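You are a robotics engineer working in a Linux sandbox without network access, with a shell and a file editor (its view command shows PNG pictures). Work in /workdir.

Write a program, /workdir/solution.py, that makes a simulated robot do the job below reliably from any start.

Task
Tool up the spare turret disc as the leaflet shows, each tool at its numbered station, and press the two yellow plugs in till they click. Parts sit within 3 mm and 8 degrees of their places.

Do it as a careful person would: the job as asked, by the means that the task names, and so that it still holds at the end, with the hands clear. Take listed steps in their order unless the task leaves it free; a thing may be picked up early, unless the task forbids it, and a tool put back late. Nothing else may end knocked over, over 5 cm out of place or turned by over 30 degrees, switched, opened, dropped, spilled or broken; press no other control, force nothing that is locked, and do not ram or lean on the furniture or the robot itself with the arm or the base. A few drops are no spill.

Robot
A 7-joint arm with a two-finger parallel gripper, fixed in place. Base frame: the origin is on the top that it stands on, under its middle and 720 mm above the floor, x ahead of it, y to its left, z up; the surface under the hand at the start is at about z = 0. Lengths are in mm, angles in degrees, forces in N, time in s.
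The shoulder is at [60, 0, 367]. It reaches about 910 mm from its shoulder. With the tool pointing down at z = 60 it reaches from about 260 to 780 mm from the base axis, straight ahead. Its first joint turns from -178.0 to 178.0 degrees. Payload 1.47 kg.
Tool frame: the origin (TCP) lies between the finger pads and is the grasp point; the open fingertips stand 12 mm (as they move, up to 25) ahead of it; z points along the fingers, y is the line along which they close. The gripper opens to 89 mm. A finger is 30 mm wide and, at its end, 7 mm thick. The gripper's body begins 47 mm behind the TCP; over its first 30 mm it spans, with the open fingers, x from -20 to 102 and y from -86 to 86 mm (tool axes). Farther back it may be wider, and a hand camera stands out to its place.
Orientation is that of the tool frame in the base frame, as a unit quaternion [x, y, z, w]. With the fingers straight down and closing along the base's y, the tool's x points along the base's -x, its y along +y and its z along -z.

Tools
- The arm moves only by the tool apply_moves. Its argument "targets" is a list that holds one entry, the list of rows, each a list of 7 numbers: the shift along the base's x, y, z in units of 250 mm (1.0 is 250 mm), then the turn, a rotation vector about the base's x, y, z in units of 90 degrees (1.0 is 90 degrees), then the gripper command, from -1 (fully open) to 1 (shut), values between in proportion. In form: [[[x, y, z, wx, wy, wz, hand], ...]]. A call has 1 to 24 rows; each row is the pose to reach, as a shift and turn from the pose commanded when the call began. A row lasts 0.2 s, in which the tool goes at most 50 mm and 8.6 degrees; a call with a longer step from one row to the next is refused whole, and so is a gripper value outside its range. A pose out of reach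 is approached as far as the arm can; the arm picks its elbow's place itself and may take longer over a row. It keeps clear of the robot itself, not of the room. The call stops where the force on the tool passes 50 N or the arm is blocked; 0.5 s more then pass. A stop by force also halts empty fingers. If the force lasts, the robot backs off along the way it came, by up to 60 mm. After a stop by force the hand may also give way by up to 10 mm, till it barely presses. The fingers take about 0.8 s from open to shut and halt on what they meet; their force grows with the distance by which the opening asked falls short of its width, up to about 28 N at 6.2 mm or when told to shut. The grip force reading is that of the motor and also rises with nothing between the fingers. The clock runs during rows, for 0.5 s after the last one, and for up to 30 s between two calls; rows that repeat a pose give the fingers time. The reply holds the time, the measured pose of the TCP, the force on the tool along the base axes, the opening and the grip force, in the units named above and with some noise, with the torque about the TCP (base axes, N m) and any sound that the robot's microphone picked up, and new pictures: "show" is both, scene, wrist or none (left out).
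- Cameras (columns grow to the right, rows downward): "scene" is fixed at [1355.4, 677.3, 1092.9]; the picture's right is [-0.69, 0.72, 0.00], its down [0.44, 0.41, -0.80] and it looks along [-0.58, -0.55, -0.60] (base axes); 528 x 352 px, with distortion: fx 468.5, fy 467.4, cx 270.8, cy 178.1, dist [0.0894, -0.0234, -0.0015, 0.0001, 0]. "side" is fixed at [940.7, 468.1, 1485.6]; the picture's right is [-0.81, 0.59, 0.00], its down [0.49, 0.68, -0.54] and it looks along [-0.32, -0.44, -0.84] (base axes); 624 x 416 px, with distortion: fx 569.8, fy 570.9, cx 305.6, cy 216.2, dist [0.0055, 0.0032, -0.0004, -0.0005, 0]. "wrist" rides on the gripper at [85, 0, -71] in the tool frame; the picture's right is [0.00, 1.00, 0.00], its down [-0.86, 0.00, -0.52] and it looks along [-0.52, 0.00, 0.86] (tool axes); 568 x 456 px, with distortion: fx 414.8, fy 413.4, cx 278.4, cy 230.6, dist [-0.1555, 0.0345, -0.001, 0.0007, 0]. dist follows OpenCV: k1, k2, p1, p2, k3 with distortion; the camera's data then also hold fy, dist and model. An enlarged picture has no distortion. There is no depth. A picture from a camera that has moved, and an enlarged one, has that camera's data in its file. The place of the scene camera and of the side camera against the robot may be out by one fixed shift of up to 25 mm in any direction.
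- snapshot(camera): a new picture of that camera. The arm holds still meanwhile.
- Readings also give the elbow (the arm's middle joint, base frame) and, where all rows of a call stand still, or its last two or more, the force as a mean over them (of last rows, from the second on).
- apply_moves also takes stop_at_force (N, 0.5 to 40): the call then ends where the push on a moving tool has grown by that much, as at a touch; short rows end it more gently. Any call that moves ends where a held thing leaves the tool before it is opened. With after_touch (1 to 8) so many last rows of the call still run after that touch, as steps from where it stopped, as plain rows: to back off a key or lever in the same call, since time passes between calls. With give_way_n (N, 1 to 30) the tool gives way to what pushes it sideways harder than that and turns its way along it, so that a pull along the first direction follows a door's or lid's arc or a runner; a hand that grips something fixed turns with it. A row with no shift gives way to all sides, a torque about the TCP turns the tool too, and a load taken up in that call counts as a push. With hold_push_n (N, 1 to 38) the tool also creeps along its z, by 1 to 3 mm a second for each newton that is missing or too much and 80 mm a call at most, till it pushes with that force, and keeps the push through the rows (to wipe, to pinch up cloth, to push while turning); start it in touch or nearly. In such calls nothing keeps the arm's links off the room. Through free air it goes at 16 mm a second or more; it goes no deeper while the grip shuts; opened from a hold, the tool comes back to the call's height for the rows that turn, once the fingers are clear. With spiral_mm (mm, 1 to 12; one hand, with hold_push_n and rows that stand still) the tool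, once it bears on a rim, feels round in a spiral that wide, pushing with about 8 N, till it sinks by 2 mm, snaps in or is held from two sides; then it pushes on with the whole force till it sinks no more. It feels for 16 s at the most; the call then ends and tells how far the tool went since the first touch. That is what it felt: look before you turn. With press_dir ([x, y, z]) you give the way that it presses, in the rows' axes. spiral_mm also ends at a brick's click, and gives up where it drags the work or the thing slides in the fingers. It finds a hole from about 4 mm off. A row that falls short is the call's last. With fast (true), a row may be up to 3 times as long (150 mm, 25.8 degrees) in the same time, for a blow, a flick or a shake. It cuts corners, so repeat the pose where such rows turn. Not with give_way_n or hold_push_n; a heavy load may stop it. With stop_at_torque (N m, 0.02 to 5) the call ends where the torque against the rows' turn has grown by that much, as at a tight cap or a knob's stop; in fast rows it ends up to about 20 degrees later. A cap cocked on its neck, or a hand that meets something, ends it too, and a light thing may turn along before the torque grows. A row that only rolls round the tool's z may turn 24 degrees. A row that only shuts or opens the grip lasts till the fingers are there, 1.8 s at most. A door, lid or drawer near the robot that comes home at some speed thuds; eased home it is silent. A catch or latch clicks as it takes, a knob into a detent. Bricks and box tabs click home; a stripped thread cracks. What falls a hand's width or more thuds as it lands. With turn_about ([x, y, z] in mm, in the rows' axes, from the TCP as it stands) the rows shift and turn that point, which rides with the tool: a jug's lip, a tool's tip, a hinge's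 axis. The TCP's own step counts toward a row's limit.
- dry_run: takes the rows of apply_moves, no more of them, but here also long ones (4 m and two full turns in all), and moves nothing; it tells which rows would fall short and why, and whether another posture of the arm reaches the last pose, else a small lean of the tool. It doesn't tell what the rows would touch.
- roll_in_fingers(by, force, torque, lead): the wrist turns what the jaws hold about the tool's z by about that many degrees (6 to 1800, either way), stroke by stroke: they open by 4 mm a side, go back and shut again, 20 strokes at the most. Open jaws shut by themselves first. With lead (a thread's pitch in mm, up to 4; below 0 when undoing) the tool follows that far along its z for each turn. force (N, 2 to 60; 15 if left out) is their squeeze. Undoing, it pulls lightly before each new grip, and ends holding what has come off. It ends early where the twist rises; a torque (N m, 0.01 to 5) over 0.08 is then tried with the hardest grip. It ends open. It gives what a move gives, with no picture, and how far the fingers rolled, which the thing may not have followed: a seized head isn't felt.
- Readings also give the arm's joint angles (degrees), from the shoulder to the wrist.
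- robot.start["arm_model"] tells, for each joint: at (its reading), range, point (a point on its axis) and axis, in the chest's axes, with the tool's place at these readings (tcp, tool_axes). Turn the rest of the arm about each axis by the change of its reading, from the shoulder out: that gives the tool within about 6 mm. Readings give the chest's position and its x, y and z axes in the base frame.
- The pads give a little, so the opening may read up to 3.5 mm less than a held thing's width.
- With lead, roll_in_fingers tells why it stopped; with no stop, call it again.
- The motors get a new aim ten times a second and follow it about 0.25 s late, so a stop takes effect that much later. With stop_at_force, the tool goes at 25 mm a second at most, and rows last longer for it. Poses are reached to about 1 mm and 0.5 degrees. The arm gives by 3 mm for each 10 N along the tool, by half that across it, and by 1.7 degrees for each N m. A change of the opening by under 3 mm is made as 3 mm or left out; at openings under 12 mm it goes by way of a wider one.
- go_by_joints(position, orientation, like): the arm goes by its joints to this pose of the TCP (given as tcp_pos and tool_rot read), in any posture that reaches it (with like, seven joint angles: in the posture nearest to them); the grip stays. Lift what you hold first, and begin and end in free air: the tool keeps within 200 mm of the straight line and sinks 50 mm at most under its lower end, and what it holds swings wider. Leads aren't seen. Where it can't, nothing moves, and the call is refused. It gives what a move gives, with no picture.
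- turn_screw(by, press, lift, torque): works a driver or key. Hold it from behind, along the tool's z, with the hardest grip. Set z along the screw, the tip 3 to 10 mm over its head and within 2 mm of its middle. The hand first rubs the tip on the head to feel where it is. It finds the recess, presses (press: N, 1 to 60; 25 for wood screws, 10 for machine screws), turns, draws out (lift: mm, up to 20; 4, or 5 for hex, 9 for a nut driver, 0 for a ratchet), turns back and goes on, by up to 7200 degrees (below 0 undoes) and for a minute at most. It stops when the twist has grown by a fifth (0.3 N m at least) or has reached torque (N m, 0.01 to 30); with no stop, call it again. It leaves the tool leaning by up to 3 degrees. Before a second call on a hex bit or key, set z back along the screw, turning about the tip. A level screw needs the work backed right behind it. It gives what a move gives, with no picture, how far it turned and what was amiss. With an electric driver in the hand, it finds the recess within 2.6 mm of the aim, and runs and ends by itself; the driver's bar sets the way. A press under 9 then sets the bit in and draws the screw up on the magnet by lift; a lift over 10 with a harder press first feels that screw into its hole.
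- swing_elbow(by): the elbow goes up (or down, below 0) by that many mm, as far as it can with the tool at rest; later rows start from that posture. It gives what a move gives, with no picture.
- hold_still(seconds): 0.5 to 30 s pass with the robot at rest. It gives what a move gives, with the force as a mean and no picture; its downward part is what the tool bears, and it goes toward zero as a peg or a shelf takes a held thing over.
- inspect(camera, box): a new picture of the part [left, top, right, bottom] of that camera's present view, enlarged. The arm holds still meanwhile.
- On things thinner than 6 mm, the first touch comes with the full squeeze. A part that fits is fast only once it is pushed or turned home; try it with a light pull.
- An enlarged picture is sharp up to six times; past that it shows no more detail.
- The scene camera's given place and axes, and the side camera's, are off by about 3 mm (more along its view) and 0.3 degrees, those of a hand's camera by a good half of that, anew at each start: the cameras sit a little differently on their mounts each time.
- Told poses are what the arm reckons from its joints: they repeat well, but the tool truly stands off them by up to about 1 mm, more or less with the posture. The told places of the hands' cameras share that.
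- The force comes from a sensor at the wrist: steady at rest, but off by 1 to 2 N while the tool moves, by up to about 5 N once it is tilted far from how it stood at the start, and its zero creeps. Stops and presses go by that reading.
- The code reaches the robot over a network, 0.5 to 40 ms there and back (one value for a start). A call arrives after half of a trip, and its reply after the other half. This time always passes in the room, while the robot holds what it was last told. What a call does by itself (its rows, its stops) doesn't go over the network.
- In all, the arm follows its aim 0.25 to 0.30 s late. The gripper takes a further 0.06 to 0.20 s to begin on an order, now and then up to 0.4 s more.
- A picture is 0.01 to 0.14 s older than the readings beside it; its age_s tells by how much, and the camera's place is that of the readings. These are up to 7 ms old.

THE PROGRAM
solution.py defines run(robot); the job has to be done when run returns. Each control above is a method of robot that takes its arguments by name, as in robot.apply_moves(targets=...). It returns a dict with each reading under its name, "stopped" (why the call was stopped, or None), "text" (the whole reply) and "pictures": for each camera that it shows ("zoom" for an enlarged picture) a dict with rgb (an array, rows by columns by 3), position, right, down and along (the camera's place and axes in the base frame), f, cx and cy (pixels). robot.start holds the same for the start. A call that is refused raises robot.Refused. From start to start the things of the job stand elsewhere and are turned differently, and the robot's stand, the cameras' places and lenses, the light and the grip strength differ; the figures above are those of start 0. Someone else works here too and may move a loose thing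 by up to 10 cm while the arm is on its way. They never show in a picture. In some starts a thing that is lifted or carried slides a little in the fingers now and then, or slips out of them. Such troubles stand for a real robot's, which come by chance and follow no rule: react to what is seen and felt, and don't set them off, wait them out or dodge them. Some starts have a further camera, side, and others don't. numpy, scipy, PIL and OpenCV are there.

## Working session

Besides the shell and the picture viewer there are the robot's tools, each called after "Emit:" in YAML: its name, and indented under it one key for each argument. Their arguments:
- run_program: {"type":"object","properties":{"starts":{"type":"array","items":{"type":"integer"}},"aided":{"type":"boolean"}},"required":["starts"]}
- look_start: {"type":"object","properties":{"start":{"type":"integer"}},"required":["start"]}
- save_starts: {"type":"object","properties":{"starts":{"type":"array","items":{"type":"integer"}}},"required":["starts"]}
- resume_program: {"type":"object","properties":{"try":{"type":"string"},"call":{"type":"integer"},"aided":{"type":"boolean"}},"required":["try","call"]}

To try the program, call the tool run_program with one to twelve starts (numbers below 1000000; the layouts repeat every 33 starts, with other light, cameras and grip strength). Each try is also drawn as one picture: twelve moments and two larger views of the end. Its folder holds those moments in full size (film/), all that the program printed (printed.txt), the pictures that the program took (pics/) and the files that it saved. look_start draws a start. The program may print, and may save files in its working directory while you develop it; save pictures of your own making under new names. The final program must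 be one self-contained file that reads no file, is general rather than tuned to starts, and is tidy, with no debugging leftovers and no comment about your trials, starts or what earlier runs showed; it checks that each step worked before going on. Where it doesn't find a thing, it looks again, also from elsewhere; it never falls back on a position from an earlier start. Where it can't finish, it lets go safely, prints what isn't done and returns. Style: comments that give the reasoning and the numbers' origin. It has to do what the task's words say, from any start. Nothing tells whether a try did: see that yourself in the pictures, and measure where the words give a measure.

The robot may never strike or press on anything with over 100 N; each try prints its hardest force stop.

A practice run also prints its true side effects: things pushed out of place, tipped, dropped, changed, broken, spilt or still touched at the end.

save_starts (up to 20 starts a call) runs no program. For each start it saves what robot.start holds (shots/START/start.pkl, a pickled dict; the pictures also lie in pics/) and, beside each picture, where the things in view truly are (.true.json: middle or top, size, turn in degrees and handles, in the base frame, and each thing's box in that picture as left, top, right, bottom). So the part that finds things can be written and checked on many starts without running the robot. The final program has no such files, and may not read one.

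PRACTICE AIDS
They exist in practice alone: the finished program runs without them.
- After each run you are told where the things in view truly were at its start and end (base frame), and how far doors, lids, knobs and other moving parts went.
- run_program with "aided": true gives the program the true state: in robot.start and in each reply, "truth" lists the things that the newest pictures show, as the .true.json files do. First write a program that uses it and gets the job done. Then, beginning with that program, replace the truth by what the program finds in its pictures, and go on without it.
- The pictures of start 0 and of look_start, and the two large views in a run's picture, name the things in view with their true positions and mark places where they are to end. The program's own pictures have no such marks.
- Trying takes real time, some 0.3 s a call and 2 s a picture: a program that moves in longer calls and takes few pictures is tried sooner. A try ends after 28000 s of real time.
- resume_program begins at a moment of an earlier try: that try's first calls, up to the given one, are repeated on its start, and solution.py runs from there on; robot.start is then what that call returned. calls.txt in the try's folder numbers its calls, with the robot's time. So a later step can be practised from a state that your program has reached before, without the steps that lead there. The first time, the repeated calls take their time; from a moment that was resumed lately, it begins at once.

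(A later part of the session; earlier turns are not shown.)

Emit:
run_program:
  starts: [33,34,35,36,37,38,39,40,41,42,43]
  aided: true

```text
start 33: the program ran to its end; ended at 757 s after 438 calls; force stops 0; side effects: none; picture: runs/027_start33/film.png
truly, at the start (base frame, mm): round tool holder middle [432.0, -191.0, 35.0], turned -13.0 degrees; brass reducing sleeve middle [294.0, -125.0, 19.0], turned 72.0 degrees; spot drill middle [7.0, -286.0, 45.0], turned 180.0 degrees; round tool holder middle [432.0, -53.0, 32.0], turned 12.0 degrees; brass reducing sleeve middle [-109.0, -479.0, 19.0], turned 75.0 degrees; twist drill middle [119.0, -286.0, 66.0], turned 180.0 degrees; round tool holder middle [754.0, -137.0, 32.0], turned 8.0 degrees; brass reducing sleeve middle [-154.0, -392.0, 19.0], turned -99.0 degrees; countersink middle [12.0, -401.0, 44.0], turned 73.0 degrees; round tool holder middle [397.0, -495.0, 32.0], turned -135.0 degrees; brass reducing sleeve middle [235.0, -453.0, 19.0], turned 148.0 degrees; thread tap middle [63.0, -286.0, 56.0], turned 180.0 degrees; square turning holder middle [676.0, -399.0, 33.0], turned -19.0 degrees; square turning holder middle [567.0, -336.0, 33.0], turned 87.0 degrees; yellow blanking plug middle [618.0, -290.0, 39.0], turned 180.0 degrees; yellow blanking plug middle [684.0, -290.0, 39.0], turned 180.0 degrees
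truly, at the end (base frame, mm): round tool holder middle [390.0, -280.0, 52.0], turned -85.0 degrees; brass reducing sleeve middle [210.0, -280.0, 77.0], turned 80.0 degrees; spot drill middle [300.0, -190.0, 96.0], turned -108.0 degrees; round tool holder middle [300.0, -370.0, 52.0], turned -76.0 degrees; brass reducing sleeve middle [389.0, -280.0, 77.0], turned 149.0 degrees; twist drill middle [209.0, -280.0, 117.0], turned -157.0 degrees; round tool holder middle [210.0, -280.0, 52.0], turned -13.0 degrees; brass reducing sleeve middle [300.0, -190.0, 77.0], turned -33.0 degrees; countersink middle [299.0, -370.0, 100.0], turned 103.0 degrees; round tool holder middle [300.0, -190.0, 52.0], turned -113.0 degrees; brass reducing sleeve middle [300.0, -370.0, 77.0], turned 168.0 degrees; thread tap middle [389.0, -280.0, 107.0], turned -87.0 degrees; square turning holder middle [226.0, -206.0, 53.0], turned 135.0 degrees; square turning holder middle [375.0, -354.0, 53.0], turned -44.0 degrees; yellow blanking plug middle [364.0, -217.0, 53.0], turned -178.0 degrees; yellow blanking plug middle [236.0, -344.0, 53.0], turned 151.0 degrees
square holder at station 6: the square holder slipped out of the fingers
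The disc is tooled up.

start 34: the program ran to its end; ended at 913 s after 573 calls; force stops 0; side effects: none; picture: runs/027_start34/film.png
truly, at the start (base frame, mm): round tool holder middle [324.0, -60.0, 32.0], turned 57.0 degrees; brass reducing sleeve middle [-33.0, -346.0, 19.0], turned 132.0 degrees; spot drill middle [7.0, -236.0, 45.0], turned 180.0 degrees; round tool holder middle [523.0, 14.0, 32.0], turned -162.0 degrees; brass reducing sleeve middle [121.0, -311.0, 19.0], turned -4.0 degrees; twist drill middle [119.0, -236.0, 66.0], turned 180.0 degrees; round tool holder middle [405.0, -35.0, 32.0], turned -30.0 degrees; brass reducing sleeve middle [7.0, -164.0, 25.0], turned 180.0 degrees; countersink middle [81.0, -439.0, 44.0], turned 170.0 degrees; round tool holder middle [727.0, 38.0, 32.0], turned -83.0 degrees; brass reducing sleeve middle [-116.0, -168.0, 19.0], turned 136.0 degrees; thread tap middle [63.0, -236.0, 56.0], turned 180.0 degrees; square turning holder middle [542.0, -99.0, 33.0], turned -157.0 degrees; square turning holder middle [506.0, -446.0, 33.0], turned 169.0 degrees; yellow blanking plug middle [618.0, -240.0, 39.0], turned 180.0 degrees; yellow blanking plug middle [684.0, -240.0, 39.0], turned 180.0 degrees
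truly, at the end (base frame, mm): round tool holder middle [210.0, -230.0, 52.0], turned 38.0 degrees; brass reducing sleeve middle [300.0, -320.0, 77.0], turned 173.0 degrees; spot drill middle [299.0, -140.0, 96.0], turned -93.0 degrees; round tool holder middle [300.0, -140.0, 52.0], turned 166.0 degrees; brass reducing sleeve middle [390.0, -230.0, 77.0], turned 45.0 degrees; twist drill middle [156.0, -165.0, 6.0], turned -180.0 degrees; round tool holder middle [300.0, -320.0, 52.0], turned -116.0 degrees; brass reducing sleeve middle [210.0, -231.0, 77.0], turned -150.0 degrees; countersink middle [300.0, -320.0, 100.0], turned -157.0 degrees; round tool holder middle [390.0, -230.0, 52.0], turned -144.0 degrees; brass reducing sleeve middle [299.0, -140.0, 77.0], turned -123.0 degrees; thread tap middle [390.0, -230.0, 107.0], turned -78.0 degrees; square turning holder middle [374.0, -304.0, 53.0], turned -45.0 degrees; square turning holder middle [226.0, -156.0, 53.0], turned 135.0 degrees; yellow blanking plug middle [236.0, -294.0, 53.0], turned 142.0 degrees; yellow blanking plug middle [364.0, -167.0, 53.0], turned 174.0 degrees
twist drill at station 3: the hand can't get at the twist drill
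twist drill at station 3: the hand can't get at the twist drill
twist drill at station 3: the hand can't get at the twist drill
twist drill at station 3: the hand can't get at the twist drill
twist drill at station 3: the hand can't get at the twist drill
Not done: twist drill at station 3

start 35: the program ran to its end; ended at 723 s after 418 calls; force stops 0; side effects: none; picture: runs/027_start35/film.png
truly, at the start (base frame, mm): round tool holder middle [553.0, -140.0, 32.0], turned -27.0 degrees; brass reducing sleeve middle [310.0, -93.0, 19.0], turned -138.0 degrees; spot drill middle [-43.0, -286.0, 45.0], turned -180.0 degrees; round tool holder middle [247.0, -131.0, 32.0], turned -146.0 degrees; brass reducing sleeve middle [145.0, -429.0, 19.0], turned 73.0 degrees; twist drill middle [69.0, -286.0, 66.0], turned -180.0 degrees; round tool holder middle [647.0, -383.0, 32.0], turned -4.0 degrees; brass reducing sleeve middle [-43.0, -214.0, 25.0], turned -180.0 degrees; countersink middle [43.0, -398.0, 44.0], turned 41.0 degrees; round tool holder middle [634.0, -210.0, 38.0], turned 180.0 degrees; brass reducing sleeve middle [47.0, -451.0, 19.0], turned 44.0 degrees; thread tap middle [13.0, -286.0, 56.0], turned 180.0 degrees; square turning holder middle [410.0, -103.0, 35.0], turned -49.0 degrees; square turning holder middle [453.0, -381.0, 18.0], turned 22.0 degrees; yellow blanking plug middle [568.0, -290.0, 39.0], turned -180.0 degrees; yellow blanking plug middle [634.0, -290.0, 39.0], turned -180.0 degrees
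truly, at the end (base frame, mm): round tool holder middle [250.0, -370.0, 52.0], turned -40.0 degrees; brass reducing sleeve middle [249.0, -190.0, 77.0], turned -167.0 degrees; spot drill middle [249.0, -190.0, 96.0], turned -109.0 degrees; round tool holder middle [160.0, -280.0, 52.0], turned -145.0 degrees; brass reducing sleeve middle [250.0, -370.0, 77.0], turned 88.0 degrees; twist drill middle [159.0, -280.0, 117.0], turned -167.0 degrees; round tool holder middle [250.0, -190.0, 52.0], turned -64.0 degrees; brass reducing sleeve middle [160.0, -281.0, 77.0], turned -133.0 degrees; countersink middle [250.0, -370.0, 100.0], turned 78.0 degrees; round tool holder middle [340.0, -280.0, 52.0], turned 120.0 degrees; brass reducing sleeve middle [340.0, -281.0, 77.0], turned 90.0 degrees; thread tap middle [340.0, -281.0, 107.0], turned -90.0 degrees; square turning holder middle [176.0, -206.0, 53.0], turned 136.0 degrees; square turning holder middle [324.0, -355.0, 53.0], turned -45.0 degrees; yellow blanking plug middle [186.0, -344.0, 53.0], turned 136.0 degrees; yellow blanking plug middle [314.0, -216.0, 53.0], turned 168.0 degrees
The disc is tooled up.

start 36: the program ran to its end; ended at 843 s after 464 calls; force stops 1, the hardest at 50 N; side effects: none; picture: runs/027_start36/film.png
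truly, at the start (base frame, mm): round tool holder middle [463.0, -406.0, 32.0], turned 103.0 degrees; brass reducing sleeve middle [-139.0, -377.0, 19.0], turned 30.0 degrees; spot drill middle [-93.0, -286.0, 45.0], turned 180.0 degrees; round tool holder middle [358.0, -448.0, 32.0], turned 156.0 degrees; brass reducing sleeve middle [36.0, -353.0, 19.0], turned -119.0 degrees; twist drill middle [19.0, -286.0, 66.0], turned 180.0 degrees; round tool holder middle [450.0, -67.0, 32.0], turned -163.0 degrees; brass reducing sleeve middle [-253.0, -224.0, 19.0], turned -162.0 degrees; countersink middle [-115.0, -452.0, 44.0], turned -107.0 degrees; round tool holder middle [284.0, -99.0, 32.0], turned -156.0 degrees; brass reducing sleeve middle [-149.0, -214.0, 25.0], turned 180.0 degrees; thread tap middle [-37.0, -286.0, 56.0], turned 180.0 degrees; square turning holder middle [635.0, -110.0, 33.0], turned -23.0 degrees; square turning holder middle [227.0, -124.0, 33.0], turned -90.0 degrees; yellow blanking plug middle [518.0, -290.0, 39.0], turned 180.0 degrees; yellow blanking plug middle [584.0, -290.0, 39.0], turned 180.0 degrees
truly, at the end (base frame, mm): round tool holder middle [200.0, -370.0, 52.0], turned 55.0 degrees; brass reducing sleeve middle [200.0, -370.0, 77.0], turned 73.0 degrees; spot drill middle [199.0, -190.0, 96.0], turned -123.0 degrees; round tool holder middle [200.0, -190.0, 52.0], turned -120.0 degrees; brass reducing sleeve middle [110.0, -280.0, 77.0], turned -123.0 degrees; twist drill middle [109.0, -280.0, 117.0], turned -153.0 degrees; round tool holder middle [290.0, -280.0, 52.0], turned -59.0 degrees; brass reducing sleeve middle [199.0, -190.0, 77.0], turned -86.0 degrees; countersink middle [200.0, -370.0, 100.0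], turned -78.0 degrees; round tool holder middle [110.0, -280.0, 52.0], turned 46.0 degrees; brass reducing sleeve middle [289.0, -280.0, 77.0], turned -88.0 degrees; thread tap middle [289.0, -280.0, 107.0], turned -89.0 degrees; square turning holder middle [126.0, -205.0, 53.0], turned 132.0 degrees; square turning holder middle [274.0, -354.0, 53.0], turned -45.0 degrees; yellow blanking plug middle [136.0, -344.0, 53.0], turned 133.0 degrees; yellow blanking plug middle [264.0, -216.0, 53.0], turned 161.0 degrees
The disc is tooled up.

start 37: the program ran to its end; ended at 696 s after 409 calls; force stops 0; side effects: none; picture: runs/027_start37/film.png
truly, at the start (base frame, mm): round tool holder middle [613.0, -83.0, 32.0], turned -121.0 degrees; brass reducing sleeve middle [309.0, -91.0, 19.0], turned -1.0 degrees; spot drill middle [-93.0, -286.0, 45.0], turned -180.0 degrees; round tool holder middle [685.0, -299.0, 32.0], turned -161.0 degrees; brass reducing sleeve middle [-73.0, -332.0, 19.0], turned -61.0 degrees; twist drill middle [19.0, -286.0, 66.0], turned -180.0 degrees; round tool holder middle [479.0, -51.0, 32.0], turned -62.0 degrees; brass reducing sleeve middle [-139.0, -329.0, 19.0], turned -144.0 degrees; countersink middle [-192.0, -397.0, 44.0], turned -175.0 degrees; round tool holder middle [480.0, -10.0, 32.0], turned -65.0 degrees; brass reducing sleeve middle [48.0, -379.0, 19.0], turned -95.0 degrees; thread tap middle [-37.0, -286.0, 56.0], turned 180.0 degrees; square turning holder middle [303.0, -371.0, 41.0], turned 123.0 degrees; square turning holder middle [403.0, -370.0, 33.0], turned -141.0 degrees; yellow blanking plug middle [518.0, -290.0, 39.0], turned -180.0 degrees; yellow blanking plug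 middle [584.0, -290.0, 39.0], turned -180.0 degrees
truly, at the end (base frame, mm): round tool holder middle [200.0, -370.0, 52.0], turned 156.0 degrees; brass reducing sleeve middle [200.0, -369.0, 77.0], turned -61.0 degrees; spot drill middle [200.0, -189.0, 96.0], turned -119.0 degrees; round tool holder middle [200.0, -190.0, 52.0], turned -124.0 degrees; brass reducing sleeve middle [110.0, -280.0, 77.0], turned -47.0 degrees; twist drill middle [110.0, -280.0, 117.0], turned -159.0 degrees; round tool holder middle [110.0, -280.0, 52.0], turned -33.0 degrees; brass reducing sleeve middle [289.0, -280.0, 77.0], turned -104.0 degrees; countersink middle [200.0, -369.0, 100.0], turned -137.0 degrees; round tool holder middle [290.0, -280.0, 52.0], turned -65.0 degrees; brass reducing sleeve middle [200.0, -189.0, 77.0], turned -65.0 degrees; thread tap middle [289.0, -280.0, 107.0], turned -88.0 degrees; square turning holder middle [274.0, -354.0, 53.0], turned -45.0 degrees; square turning holder middle [126.0, -206.0, 53.0], turned 135.0 degrees; yellow blanking plug middle [136.0, -344.0, 53.0], turned 130.0 degrees; yellow blanking plug middle [264.0, -216.0, 53.0], turned 166.0 degrees
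The disc is tooled up.

start 38: the program ran to its end; ended at 724 s after 417 calls; force stops 0; side effects: none; picture: runs/027_start38/film.png
truly, at the start (base frame, mm): round tool holder middle [304.0, 237.0, 32.0], turned 83.0 degrees; brass reducing sleeve middle [306.0, -208.0, 19.0], turned 121.0 degrees; spot drill middle [207.0, -127.0, 45.0], turned -135.0 degrees; round tool holder middle [732.0, 252.0, 32.0], turned -107.0 degrees; brass reducing sleeve middle [97.0, -230.0, 19.0], turned -25.0 degrees; twist drill middle [286.0, -47.0, 66.0], turned -135.0 degrees; round tool holder middle [807.0, 359.0, 32.0], turned 58.0 degrees; brass reducing sleeve middle [272.0, -127.0, 19.0], turned 62.0 degrees; countersink middle [168.0, -166.0, 49.0], turned -135.0 degrees; round tool holder middle [566.0, 528.0, 32.0], turned 61.0 degrees; brass reducing sleeve middle [456.0, -117.0, 19.0], turned -104.0 degrees; thread tap middle [247.0, -87.0, 56.0], turned -135.0 degrees; square turning holder middle [411.0, 315.0, 14.0], turned 115.0 degrees; square turning holder middle [676.0, 119.0, 33.0], turned 30.0 degrees; yellow blanking plug middle [642.0, 303.0, 39.0], turned -135.0 degrees; yellow blanking plug middle [689.0, 349.0, 39.0], turned -135.0 degrees
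truly, at the end (base frame, mm): round tool holder middle [474.0, 21.0, 52.0], turned 45.0 degrees; brass reducing sleeve middle [346.0, 149.0, 77.0], turned -168.0 degrees; spot drill middle [346.0, 148.0, 96.0], turned -37.0 degrees; round tool holder middle [347.0, 21.0, 52.0], turned -150.0 degrees; brass reducing sleeve middle [474.0, 148.0, 77.0], turned 77.0 degrees; twist drill middle [346.0, 22.0, 117.0], turned -122.0 degrees; round tool holder middle [346.0, 148.0, 52.0], turned -91.0 degrees; brass reducing sleeve middle [347.0, 22.0, 77.0], turned 112.0 degrees; countersink middle [474.0, 21.0, 100.0], turned -80.0 degrees; round tool holder middle [474.0, 148.0, 52.0], turned 62.0 degrees; brass reducing sleeve middle [474.0, 21.0, 77.0], turned -88.0 degrees; thread tap middle [474.0, 148.0, 107.0], turned -45.0 degrees; square turning holder middle [305.0, 85.0, 53.0], turned 180.0 degrees; square turning holder middle [515.0, 85.0, 53.0], turned 1.0 degrees; yellow blanking plug middle [410.0, -5.0, 53.0], turned -166.0 degrees; yellow blanking plug middle [410.0, 175.0, 53.0], turned -137.0 degrees
square holder at station 2: the fingers did not get hold of the square holder
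The disc is tooled up.

start 39: the program ran to its end; ended at 685 s after 401 calls; force stops 1, the hardest at 50 N; side effects: none; picture: runs/027_start39/film.png
truly, at the start (base frame, mm): round tool holder middle [309.0, -418.0, 32.0], turned 123.0 degrees; brass reducing sleeve middle [-84.0, -277.0, 19.0], turned -133.0 degrees; spot drill middle [-93.0, -236.0, 45.0], turned 180.0 degrees; round tool holder middle [435.0, 21.0, 32.0], turned -109.0 degrees; brass reducing sleeve middle [-218.0, -257.0, 19.0], turned -119.0 degrees; twist drill middle [19.0, -236.0, 66.0], turned 180.0 degrees; round tool holder middle [676.0, -257.0, 32.0], turned 78.0 degrees; brass reducing sleeve middle [-93.0, -164.0, 25.0], turned 180.0 degrees; countersink middle [-130.0, -365.0, 44.0], turned 152.0 degrees; round tool holder middle [575.0, -54.0, 32.0], turned 17.0 degrees; brass reducing sleeve middle [21.0, -318.0, 19.0], turned 70.0 degrees; thread tap middle [-37.0, -236.0, 56.0], turned 180.0 degrees; square turning holder middle [684.0, -138.0, 33.0], turned 53.0 degrees; square turning holder middle [337.0, -305.0, 33.0], turned 58.0 degrees; yellow blanking plug middle [518.0, -240.0, 39.0], turned 180.0 degrees; yellow blanking plug middle [584.0, -240.0, 39.0], turned 180.0 degrees
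truly, at the end (base frame, mm): round tool holder middle [200.0, -320.0, 52.0], turned 94.0 degrees; brass reducing sleeve middle [110.0, -229.0, 77.0], turned -121.0 degrees; spot drill middle [199.0, -140.0, 96.0], turned -99.0 degrees; round tool holder middle [200.0, -140.0, 52.0], turned -127.0 degrees; brass reducing sleeve middle [199.0, -140.0, 77.0], turned -73.0 degrees; twist drill middle [110.0, -229.0, 117.0], turned -160.0 degrees; round tool holder middle [110.0, -230.0, 52.0], turned 94.0 degrees; brass reducing sleeve middle [290.0, -230.0, 77.0], turned -120.0 degrees; countersink middle [200.0, -319.0, 100.0], turned -154.0 degrees; round tool holder middle [290.0, -230.0, 52.0], turned -39.0 degrees; brass reducing sleeve middle [200.0, -319.0, 77.0], turned 102.0 degrees; thread tap middle [289.0, -230.0, 107.0], turned -81.0 degrees; square turning holder middle [274.0, -304.0, 53.0], turned -45.0 degrees; square turning holder middle [126.0, -156.0, 53.0], turned 135.0 degrees; yellow blanking plug middle [136.0, -294.0, 53.0], turned 136.0 degrees; yellow blanking plug middle [264.0, -166.0, 53.0], turned 162.0 degrees
countersink at station 5: the countersink slipped out of the fingers
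The disc is tooled up.

start 40: the program ran to its end; ended at 705 s after 408 calls; force stops 0; side effects: none; picture: runs/027_start40/film.png
truly, at the start (base frame, mm): round tool holder middle [471.0, -103.0, 32.0], turned 82.0 degrees; brass reducing sleeve middle [-60.0, -367.0, 19.0], turned -105.0 degrees; spot drill middle [7.0, -286.0, 45.0], turned 180.0 degrees; round tool holder middle [499.0, -494.0, 32.0], turned 84.0 degrees; brass reducing sleeve middle [36.0, -384.0, 19.0], turned -1.0 degrees; twist drill middle [119.0, -286.0, 66.0], turned 180.0 degrees; round tool holder middle [424.0, -461.0, 32.0], turned 62.0 degrees; brass reducing sleeve middle [264.0, -97.0, 19.0], turned 10.0 degrees; countersink middle [-143.0, -226.0, 44.0], turned -136.0 degrees; round tool holder middle [762.0, -184.0, 32.0], turned 107.0 degrees; brass reducing sleeve middle [-49.0, -214.0, 25.0], turned 180.0 degrees; thread tap middle [63.0, -286.0, 56.0], turned 180.0 degrees; square turning holder middle [639.0, -55.0, 33.0], turned 24.0 degrees; square turning holder middle [657.0, -483.0, 33.0], turned -108.0 degrees; yellow blanking plug middle [618.0, -290.0, 39.0], turned 180.0 degrees; yellow blanking plug middle [684.0, -290.0, 39.0], turned 180.0 degrees
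truly, at the end (base frame, mm): round tool holder middle [300.0, -370.0, 52.0], turned 9.0 degrees; brass reducing sleeve middle [299.0, -190.0, 77.0], turned -41.0 degrees; spot drill middle [300.0, -190.0, 96.0], turned -91.0 degrees; round tool holder middle [210.0, -280.0, 52.0], turned 75.0 degrees; brass reducing sleeve middle [210.0, -280.0, 77.0], turned 23.0 degrees; twist drill middle [210.0, -279.0, 117.0], turned -156.0 degrees; round tool holder middle [300.0, -190.0, 52.0], turned 79.0 degrees; brass reducing sleeve middle [299.0, -370.0, 77.0], turned -18.0 degrees; countersink middle [299.0, -370.0, 100.0], turned -63.0 degrees; round tool holder middle [390.0, -280.0, 52.0], turned 47.0 degrees; brass reducing sleeve middle [390.0, -280.0, 77.0], turned -113.0 degrees; thread tap middle [390.0, -280.0, 107.0], turned -86.0 degrees; square turning holder middle [374.0, -354.0, 53.0], turned -45.0 degrees; square turning holder middle [226.0, -206.0, 53.0], turned 135.0 degrees; yellow blanking plug middle [236.0, -344.0, 53.0], turned 147.0 degrees; yellow blanking plug middle [364.0, -217.0, 53.0], turned 168.0 degrees
square holder at station 2: the fingers did not get hold of the square holder
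The disc is tooled up.

start 41: the program ran to its end; ended at 771 s after 442 calls; force stops 0; side effects: none; picture: runs/027_start41/film.png
truly, at the start (base frame, mm): round tool holder middle [526.0, -49.0, 32.0], turned -9.0 degrees; brass reducing sleeve middle [57.0, -366.0, 19.0], turned 62.0 degrees; spot drill middle [7.0, -286.0, 45.0], turned 180.0 degrees; round tool holder middle [610.0, -87.0, 32.0], turned 124.0 degrees; brass reducing sleeve middle [63.0, -214.0, 25.0], turned 180.0 degrees; twist drill middle [119.0, -286.0, 66.0], turned 180.0 degrees; round tool holder middle [692.0, -71.0, 32.0], turned 54.0 degrees; brass reducing sleeve middle [280.0, -140.0, 19.0], turned -125.0 degrees; countersink middle [-119.0, -290.0, 44.0], turned -54.0 degrees; round tool holder middle [368.0, -435.0, 32.0], turned 9.0 degrees; brass reducing sleeve middle [-86.0, -381.0, 19.0], turned 60.0 degrees; thread tap middle [63.0, -286.0, 56.0], turned 180.0 degrees; square turning holder middle [519.0, -400.0, 33.0], turned -65.0 degrees; square turning holder middle [420.0, -142.0, 18.0], turned -166.0 degrees; yellow blanking plug middle [618.0, -290.0, 39.0], turned 180.0 degrees; yellow blanking plug middle [684.0, -290.0, 39.0], turned 180.0 degrees
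truly, at the end (base frame, mm): round tool holder middle [390.0, -280.0, 52.0], turned 156.0 degrees; brass reducing sleeve middle [300.0, -191.0, 77.0], turned 109.0 degrees; spot drill middle [300.0, -191.0, 96.0], turned -103.0 degrees; round tool holder middle [300.0, -190.0, 52.0], turned 97.0 degrees; brass reducing sleeve middle [210.0, -281.0, 77.0], turned -123.0 degrees; twist drill middle [210.0, -281.0, 117.0], turned -167.0 degrees; round tool holder middle [300.0, -370.0, 52.0], turned -27.0 degrees; brass reducing sleeve middle [391.0, -280.0, 77.0], turned -83.0 degrees; countersink middle [300.0, -369.0, 100.0], turned 9.0 degrees; round tool holder middle [210.0, -280.0, 52.0], turned -80.0 degrees; brass reducing sleeve middle [300.0, -370.0, 77.0], turned 104.0 degrees; thread tap middle [391.0, -280.0, 107.0], turned -89.0 degrees; square turning holder middle [226.0, -206.0, 53.0], turned 135.0 degrees; square turning holder middle [374.0, -354.0, 53.0], turned -44.0 degrees; yellow blanking plug middle [236.0, -344.0, 53.0], turned 144.0 degrees; yellow blanking plug middle [364.0, -217.0, 53.0], turned 174.0 degrees
round holder at station 5: the fingers did not get hold of the round holder
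The disc is tooled up.

start 42: the program ran to its end; ended at 770 s after 438 calls; force stops 0; side effects: none; picture: runs/027_start42/film.png
truly, at the start (base frame, mm): round tool holder middle [383.0, 359.0, 32.0], turned -92.0 degrees; brass reducing sleeve middle [529.0, -105.0, 19.0], turned 15.0 degrees; spot drill middle [207.0, -127.0, 45.0], turned -135.0 degrees; round tool holder middle [702.0, 155.0, 32.0], turned -119.0 degrees; brass reducing sleeve middle [103.0, -258.0, 19.0], turned -109.0 degrees; twist drill middle [286.0, -47.0, 66.0], turned -135.0 degrees; round tool holder middle [528.0, 534.0, 32.0], turned 58.0 degrees; brass reducing sleeve middle [245.0, -284.0, 19.0], turned 34.0 degrees; countersink middle [323.0, -245.0, 44.0], turned 36.0 degrees; round tool holder middle [423.0, 389.0, 32.0], turned -82.0 degrees; brass reducing sleeve middle [371.0, -129.0, 19.0], turned 42.0 degrees; thread tap middle [247.0, -87.0, 56.0], turned -135.0 degrees; square turning holder middle [603.0, -16.0, 33.0], turned 15.0 degrees; square turning holder middle [777.0, 377.0, 33.0], turned 15.0 degrees; yellow blanking plug middle [642.0, 303.0, 39.0], turned -135.0 degrees; yellow blanking plug middle [689.0, 349.0, 39.0], turned -135.0 degrees
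truly, at the end (base frame, mm): round tool holder middle [346.0, 21.0, 52.0], turned 164.0 degrees; brass reducing sleeve middle [346.0, 22.0, 77.0], turned 34.0 degrees; spot drill middle [346.0, 149.0, 96.0], turned -43.0 degrees; round tool holder middle [473.0, 149.0, 52.0], turned 81.0 degrees; brass reducing sleeve middle [346.0, 149.0, 77.0], turned 11.0 degrees; twist drill middle [346.0, 22.0, 117.0], turned -131.0 degrees; round tool holder middle [473.0, 21.0, 52.0], turned 42.0 degrees; brass reducing sleeve middle [473.0, 21.0, 77.0], turned 90.0 degrees; countersink middle [473.0, 21.0, 100.0], turned 74.0 degrees; round tool holder middle [346.0, 149.0, 52.0], turned -106.0 degrees; brass reducing sleeve middle [473.0, 149.0, 77.0], turned 92.0 degrees; thread tap middle [473.0, 148.0, 107.0], turned -39.0 degrees; square turning holder middle [305.0, 85.0, 53.0], turned 179.0 degrees; square turning holder middle [515.0, 85.0, 53.0], turned 0.0 degrees; yellow blanking plug middle [410.0, -5.0, 53.0], turned -167.0 degrees; yellow blanking plug middle [410.0, 175.0, 53.0], turned -135.0 degrees
The disc is tooled up.

start 43: the program ran to its end; ended at 697 s after 416 calls; force stops 0; side effects: none; picture: runs/027_start43/film.png
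truly, at the start (base frame, mm): round tool holder middle [765.0, -273.0, 32.0], turned -93.0 degrees; brass reducing sleeve middle [69.0, -214.0, 25.0], turned 180.0 degrees; spot drill middle [-43.0, -286.0, 45.0], turned 180.0 degrees; round tool holder middle [400.0, -63.0, 32.0], turned 132.0 degrees; brass reducing sleeve middle [122.0, -436.0, 19.0], turned 104.0 degrees; twist drill middle [69.0, -286.0, 66.0], turned 180.0 degrees; round tool holder middle [287.0, -72.0, 32.0], turned 118.0 degrees; brass reducing sleeve middle [329.0, -132.0, 19.0], turned -73.0 degrees; countersink middle [-159.0, -251.0, 44.0], turned 150.0 degrees; round tool holder middle [545.0, -443.0, 32.0], turned 130.0 degrees; brass reducing sleeve middle [-58.0, -413.0, 19.0], turned 178.0 degrees; thread tap middle [13.0, -286.0, 56.0], turned 180.0 degrees; square turning holder middle [458.0, -385.0, 18.0], turned -149.0 degrees; square turning holder middle [625.0, -132.0, 33.0], turned 60.0 degrees; yellow blanking plug middle [568.0, -290.0, 39.0], turned 180.0 degrees; yellow blanking plug middle [634.0, -290.0, 39.0], turned 180.0 degrees
truly, at the end (base frame, mm): round tool holder middle [250.0, -190.0, 52.0], turned 59.0 degrees; brass reducing sleeve middle [340.0, -280.0, 77.0], turned -121.0 degrees; spot drill middle [249.0, -190.0, 96.0], turned -88.0 degrees; round tool holder middle [250.0, -370.0, 52.0], turned 50.0 degrees; brass reducing sleeve middle [249.0, -370.0, 77.0], turned 137.0 degrees; twist drill middle [159.0, -280.0, 117.0], turned -166.0 degrees; round tool holder middle [160.0, -280.0, 52.0], turned 55.0 degrees; brass reducing sleeve middle [159.0, -280.0, 77.0], turned -147.0 degrees; countersink middle [249.0, -370.0, 100.0], turned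 -149.0 degrees; round tool holder middle [340.0, -280.0, 52.0], turned 98.0 degrees; brass reducing sleeve middle [249.0, -190.0, 77.0], turned -121.0 degrees; thread tap middle [339.0, -280.0, 107.0], turned -93.0 degrees; square turning holder middle [324.0, -355.0, 53.0], turned -44.0 degrees; square turning holder middle [176.0, -206.0, 53.0], turned 135.0 degrees; yellow blanking plug middle [186.0, -344.0, 53.0], turned 146.0 degrees; yellow blanking plug middle [314.0, -216.0, 53.0], turned 164.0 degrees
sleeve at station 3: the fingers did not get hold of the sleeve
The disc is tooled up.
```

```bash
cd /workdir; n=$(grep -n "==== twist" runs/027_start34/log.txt | head -1 | cut -d: -f1); tail -n +$n runs/027_start34/log.txt | cut -c1-220 | head -70
```

```text
359  601.4 ==== twist drill at station 3
364  608.2 kept 83 close pics [118, 119]
364  608.2     close twist drill [ 119 -236   66] e[0.1 -0.4 0.9] T0/0 dy0 (893.73 0.74 0.67)
364  608.2 direct 1.07
364  608.2 grasp 12 [-0.7 0.0 77.0] lean 7.50 7.50 gap 30.00 30.00 short 0.00 [-76 1 0 168 0 19 1] [-57 -7 -0 162 1 33 2]
366  612.0 kept 84 hover pics [120]
366  612.0 hover [0.1 0.4 0.0] 0.64 0.69 610.98 twist [119.0, -236.0, 66.0] y180 T0
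368  617.2 gap 12.00 [0.2 -0.0 -0.1]
372  620.9 kept 85 held pics [121]
372  620.9 held (0.51 (0.77 122.34)) choice 28 1.11 moved [-0.4 1.5 -12.4] -5.43 ERR [-0.5 1.2 -10.6] T5/0
372  620.9 hole [-0.2 0.2 0.0] 0.65 (0.84 351.07)
374  623.4 kept 86 held pics [122]
374  623.4 held (0.70 (0.89 246.84)) choice 0 1.00 moved [-0.0 -0.0 0.2] 0.23 ERR [0.1 1.1 -10.6] T0/5
374  623.4 hole [-0.1 0.4 0.0] 0.67 (0.90 294.94)
375  624.8 aim [0.1 0.3] short 0.00 
376  626.9 left 28.95 round [210.0, -230.0, 52.0] y38 T0 twist [210.0, -231.0, 178.0] y-163 T5 brass [210.0, -230.0, 77.0] y-150 T0
377  629.4 left after twist 28.66
378  632.0 left after twist 28.75
379  633.6   .. heard: thud
381  635.1 kept 87 after pics [123]
381  635.1 after False -0.41 367.37 round [210.0, -230.0, 52.0] y38 T0 brass [210.0, -231.0, 77.0] y-150 T0
385  640.2 kept 88 close pics [124, 125]
385  640.2     close round holder [ 210 -230   52] e[-0.2 -0.0 -0.0] T0/0 dy0 0
385  640.2     close sleeve [ 210 -231   77] e[-0.2 1.0 -0.0] T0/0 dy0 0
385  640.2 ==== twist drill at station 3
389  644.4 kept 89 close pics [126, 127]
389  644.4     close twist drill [ 156 -165    6] e[0.1 -3.3 -0.3] T90/90 dy0 (1241.07 0.78 0.62)
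389  644.4 direct inf
389  644.4 by way of the table inf inf
389  644.4 by way of the table inf inf
389  644.4 by way of the table inf inf
389  644.4 shove None
389  644.4 TROUBLE the hand can't get at the twist drill
390  646.9 ==== twist drill at station 3
394  652.3 kept 90 close pics [128, 129]
394  652.3     close twist drill [ 156 -165    6] e[0.4 -1.8 -1.5] T90/90 dy0 (828.99 0.88 0.78)
394  652.3 direct inf
394  652.3 by way of the table inf inf
394  652.3 by way of the table inf inf
394  652.3 by way of the table inf inf
394  652.3 shove None
394  652.3 TROUBLE the hand can't get at the twist drill
395  654.7 ==== twist drill at station 3
399  660.1 kept 91 close pics [130, 131]
399  660.1     close twist drill [ 156 -165    6] e[0.4 -2.3 -1.2] T90/90 dy0 (1252.51 0.79 0.64)
399  660.1 direct inf
399  660.1 by way of the table inf inf
399  660.1 by way of the table inf inf
399  660.1 by way of the table inf inf
399  660.1 shove None
399  660.1 TROUBLE the hand can't get at the twist drill
400  662.6 ==== twist drill at station 3
404  668.0 kept 92 close pics [132, 133]
404  668.0     close twist drill [ 156 -165    6] e[0.5 -3.0 -0.9] T90/90 dy0 (706.30 0.87 0.79)
404  668.0 direct inf
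404  668.0 by way of the table inf inf
404  668.0 by way of the table inf inf
404  668.0 by way of the table inf inf
404  668.0 shove None
404  668.0 TROUBLE the hand can't get at the twist drill
405  670.4 ==== twist drill at station 3
409  674.8 kept 93 close pics [134, 135]
409  674.8     close twist drill [ 156 -165    6] e[0.2 -3.0 -1.0] T89/90 dy0 (1046.87 0.84 0.68)
409  674.8 direct inf
409  674.8 by way of the table inf inf
409  674.8 by way of the table inf inf
409  674.8 by way of the table inf inf
409  674.8 shove None
409  674.8 TROUBLE the hand can't get at the twist drill
410  677.3 ==== twist drill at station 3
```

```bash
cd /workdir && cat t17.py; sed -n 1,200p devlib.py
```

```text
# regression of see_held: python3 t17.py shard(0/1); env SEL=bad|all
from devlib import *
import devlib, re
_STATE=devlib._STATE
class A: pass
def cases():
    out=[]
    for run in sorted(os.path.basename(r) for r in glob.glob('runs/02[3-9]_*')+glob.glob('runs/0[3-9]?_*')):
        if not os.path.exists(f'runs/{run}/log.txt'): continue
        n=None; prev=-9
        for l in open(f'runs/{run}/log.txt'):
            w=l.split()
            if len(w)>4 and w[2]=='kept' and w[4]=='held': n=int(w[3])
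            elif len(w)>4 and w[2]=='held':
                m=float(w[3][1:]); first=n!=prev+1; prev=n
                e=re.search(r'ERR \[(.*?)\]',l); e=np.array(e.group(1).split(),float) if e else None
                mv=np.array(re.search(r'moved \[(.*?)\]',l).group(1).split(),float)
                if first: out.append((run,n,m,e,mv))
    return out
def run_case(run,n):
    sc,pics,d=kept(run,n)
    j=A(); j.scene=sc; j.arm=Arm.__new__(Arm); j.arm.tool=d['tool']; j.arm.held=d['held']; j.arm.gap=d['shots'][0][1]
    exp=Body(d['held'].shape,pics[0].hand.pose@d['held'].pose)
    th=[t for t in d['truth'] if SH.get(t['name'].split()[0]) is exp.shape and norm(exp.middle-t['centre'])<55]
    t=time.time(); b=Job.see_held(j,pics[0]); t=time.time()-t
    return exp,b,th[-1] if th else None,t,pics[0]
if __name__=='__main__':
    C=cases(); sel=os.environ.get('SEL','bad')
    if sel=='bad': C=[c for c in C if c[2]<0.6 or c[3] is None or norm(c[3])>3 or norm(c[4])>2]
    print(len(C)); T=[]
    for run,n,m,e,mv in C[int(sys.argv[1])::2]:
        exp,b,t,dt,_=run_case(run,n); T.append(dt)
        if t is None: print(run,n,exp.shape.name,'no truth'); continue
        e0,e1=exp.middle-t['centre'],b.middle-t['centre']; tl=angle_between(b.pose[:3,2],Z)
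        if norm(e0)>3 or norm(e1)>3 or abs(tl-t['tilt'])>4:
            print('%-12s %3d %-8s m%.2f before %s T%d  after %s T%d  true T%d %s'%(run,n,exp.shape.name[:8],m,fmt(e0),angle_between(exp.pose[:3,2],Z),fmt(e1),tl,t['tilt'],'BAD' if norm(e1)>3.5 or abs(tl-t['tilt'])>5 else ''))
    print('time',np.mean(T),np.max(T))
import pickle,time,glob,os,sys
for _f in sorted(glob.glob('/workdir/src/[1-9][05]_*.py')):
    exec(compile(open(_f).read(),_f,'exec'))
def sheet(ims,cols,out='v/m.png',names=None):
    H=max(i.shape[0] for i in ims); W=max(i.shape[1] for i in ims)
    rows=(len(ims)+cols-1)//cols; M=np.zeros((rows*H,cols*W,3),np.uint8)
    for k,i in enumerate(ims):
        M[k//cols*H:k//cols*H+i.shape[0],k%cols*W:k%cols*W+i.shape[1]]=i
        if names: cv2.putText(M,str(names[k]),(k%cols*W+3,k//cols*H+14),0,0.45,(255,0,0),1)
    cv2.imwrite(out,M[...,::-1])
SH={'round':ROUND,'brass':SLEEVE,'spot':SPOT_DRILL,'twist':TWIST_DRILL,'countersink':COUNTERSINK,'thread':TAP,'square':SQUARE,'yellow':PLUG}
def load(run):
    L=pickle.load(open(f'/workdir/runs/{run}/log.pkl','rb')); cam=Camera(L[0]['pic'])
    P={e['tag']:Picture(cam,e['pic'],e['state']['finger_gap']) for e in L}
    th={(t['name'],tuple(t['centre'])):t for e in L for t in e['truth'] or []}
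    return cam,P,list(th.values())
def true_bodies(th):
    c=lambda n:np.array([t['centre'] for t in th if n in t['name']])
    yaw=[t['yaw'] for t in th if 'twist' in t['name']][0]+180; R=turn(Z,yaw)
    D=(c('twist')[0]+R@[181,6,0])*[1,1,0]
    B=[Body(Shape([block((-550,550),(-460,260),(-30,0),'wood')]),pose(D,R)),Body(MOUNT,np.eye(4)),Body(DISC,pose(D,R@turn(Z,90))),Body(HOLDER_RACK,pose(D+R@[285,30,0],R)),Body(TOOL_RACK,pose(D+R@[-265,30,0],R)),Body(TOOL_LIST,pose(D+R@[-230,-370,0],R))]
    for t in th:
        if t['name']=='leaflet':
            Q=turn(Z,t['yaw']+180); B.append(Body(LEAFLET,pose(np.array(t['centre'])*[1,1,0]+Q@[0,96.5,0],Q)))
        elif t['tilt'] in (0,180):
            S=SH[t['name'].split()[0]]; Q=turn(Z,t['yaw'])@turn(X,t['tilt']); B.append(Body(S,pose(t['centre']-Q@S.middle,Q)))
    return B
def draw(p,bodies,s=1,col=(0,255,0)):
    im=cv2.resize(p.rgb,None,fx=s,fy=s,interpolation=cv2.INTER_CUBIC) if s!=1 else p.rgb.copy()
    for b in bodies:
        P,_,_=b.shape.seen_edges(place(inverse(b.pose),p.eye))
        for u in p.pixels(place(b.pose,P)):
            if abs(u).max()<3000: cv2.circle(im,tuple(((u+.5)*s*8-4).astype(int)),5,col,-1,cv2.LINE_AA,3)
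    return im
fmt=_fmt; np.set_printoptions(suppress=True,linewidth=200)
import json
def shot(run,n):
    f=sorted(glob.glob(f'/workdir/runs/{run}/pics/*_wrist.json'),key=lambda f:int(f.split('/')[-1].split('_')[0]))[n]
    j=json.load(open(f)); j['rgb']=cv2.imread(f[:-4]+'png')[...,::-1].copy(); return j
def unpack(e):
    if isinstance(e[0],str): return Body(SHAPES[e[0]],e[1])
    l,w,_=e[0]; return Body(Shape([block((-l,l),(-w,w),(-30,0),'wood')]),e[1])
def kept(run,n):
    d=pickle.load(open(glob.glob(f'/workdir/runs/{run}/kept/{n:03d}_*')[0],'rb'))
    cam=Camera(shot(run,1)); cam.seat=d['seat']; cam.woods=[d['wood']]*99
    sc=Scene(); sc.fixtures=[unpack(e) for e in d['fixtures']]; sc.table=sc.fixtures[1]; sc.disc=Body(DISC,d['disc'])
    sc.loose=[unpack(e) for e in d['loose']]; sc.seated={k:unpack(e) for k,e in enumerate(d['seated'])}
    d['held']=d['held'] and unpack(d['held'])
    return sc,[Picture(cam,shot(run,k),g) for k,g in d['shots']],d
def seat6(cam): return np.r_[cam.seat[:3,3],rotation_vector(cam.seat[:3,:3])].round(2)
def crop(p,at,r=60,size=300,im=None):
    at=np.array(at,float); u=p.pixels(at); s=414*r/norm(at-p.eye)
    if not(0<u[0]<568 and 0<u[1]<456): return None
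    im=p.rgb if im is None else im; k=im.shape[0]/456; u=(u+.5)*k; s*=k
    return cv2.warpAffine(im,np.array([[size/2/s,0,size/2-u[0]*size/2/s],[0,size/2/s,size/2-u[1]*size/2/s]]),(size,size),flags=cv2.INTER_CUBIC)
def crops(pics,at,r=60,size=300,B=None): return [i for i in (crop(p,at,r,size,draw(p,B,3) if B else None) for p in pics) if i is not None]
def offline_job(sc,start):
    class A: pass
    j=Job.__new__(Job); j.scene=sc; j.arm=A(); j.arm.held=None; j.arm.kinematics=Kinematics(pickle.load(open(f'/workdir/shots/{start}/start.pkl','rb'))); j.setbacks=[]; j.random=np.random.default_rng(0); j.pressed=set()
    return j
_kept=kept
def kept(run,n):
    sc,pics,d=_kept(run,n)
    if run<'026': sc.fixtures=[Body(f.shape,f.pose@pose((0,-10.6,0))) if f.shape is TOOL_LIST else f for f in sc.fixtures]
    return sc,pics,d
_kept2=kept
def kept(run,n):
    sc,pics,d=_kept2(run,n)
    if run=='025_start32': pics[0].camera.seat=pose((-2.69,0.61,1.94),turn(np.array([.2,.08,0])))
    return sc,pics,d
```

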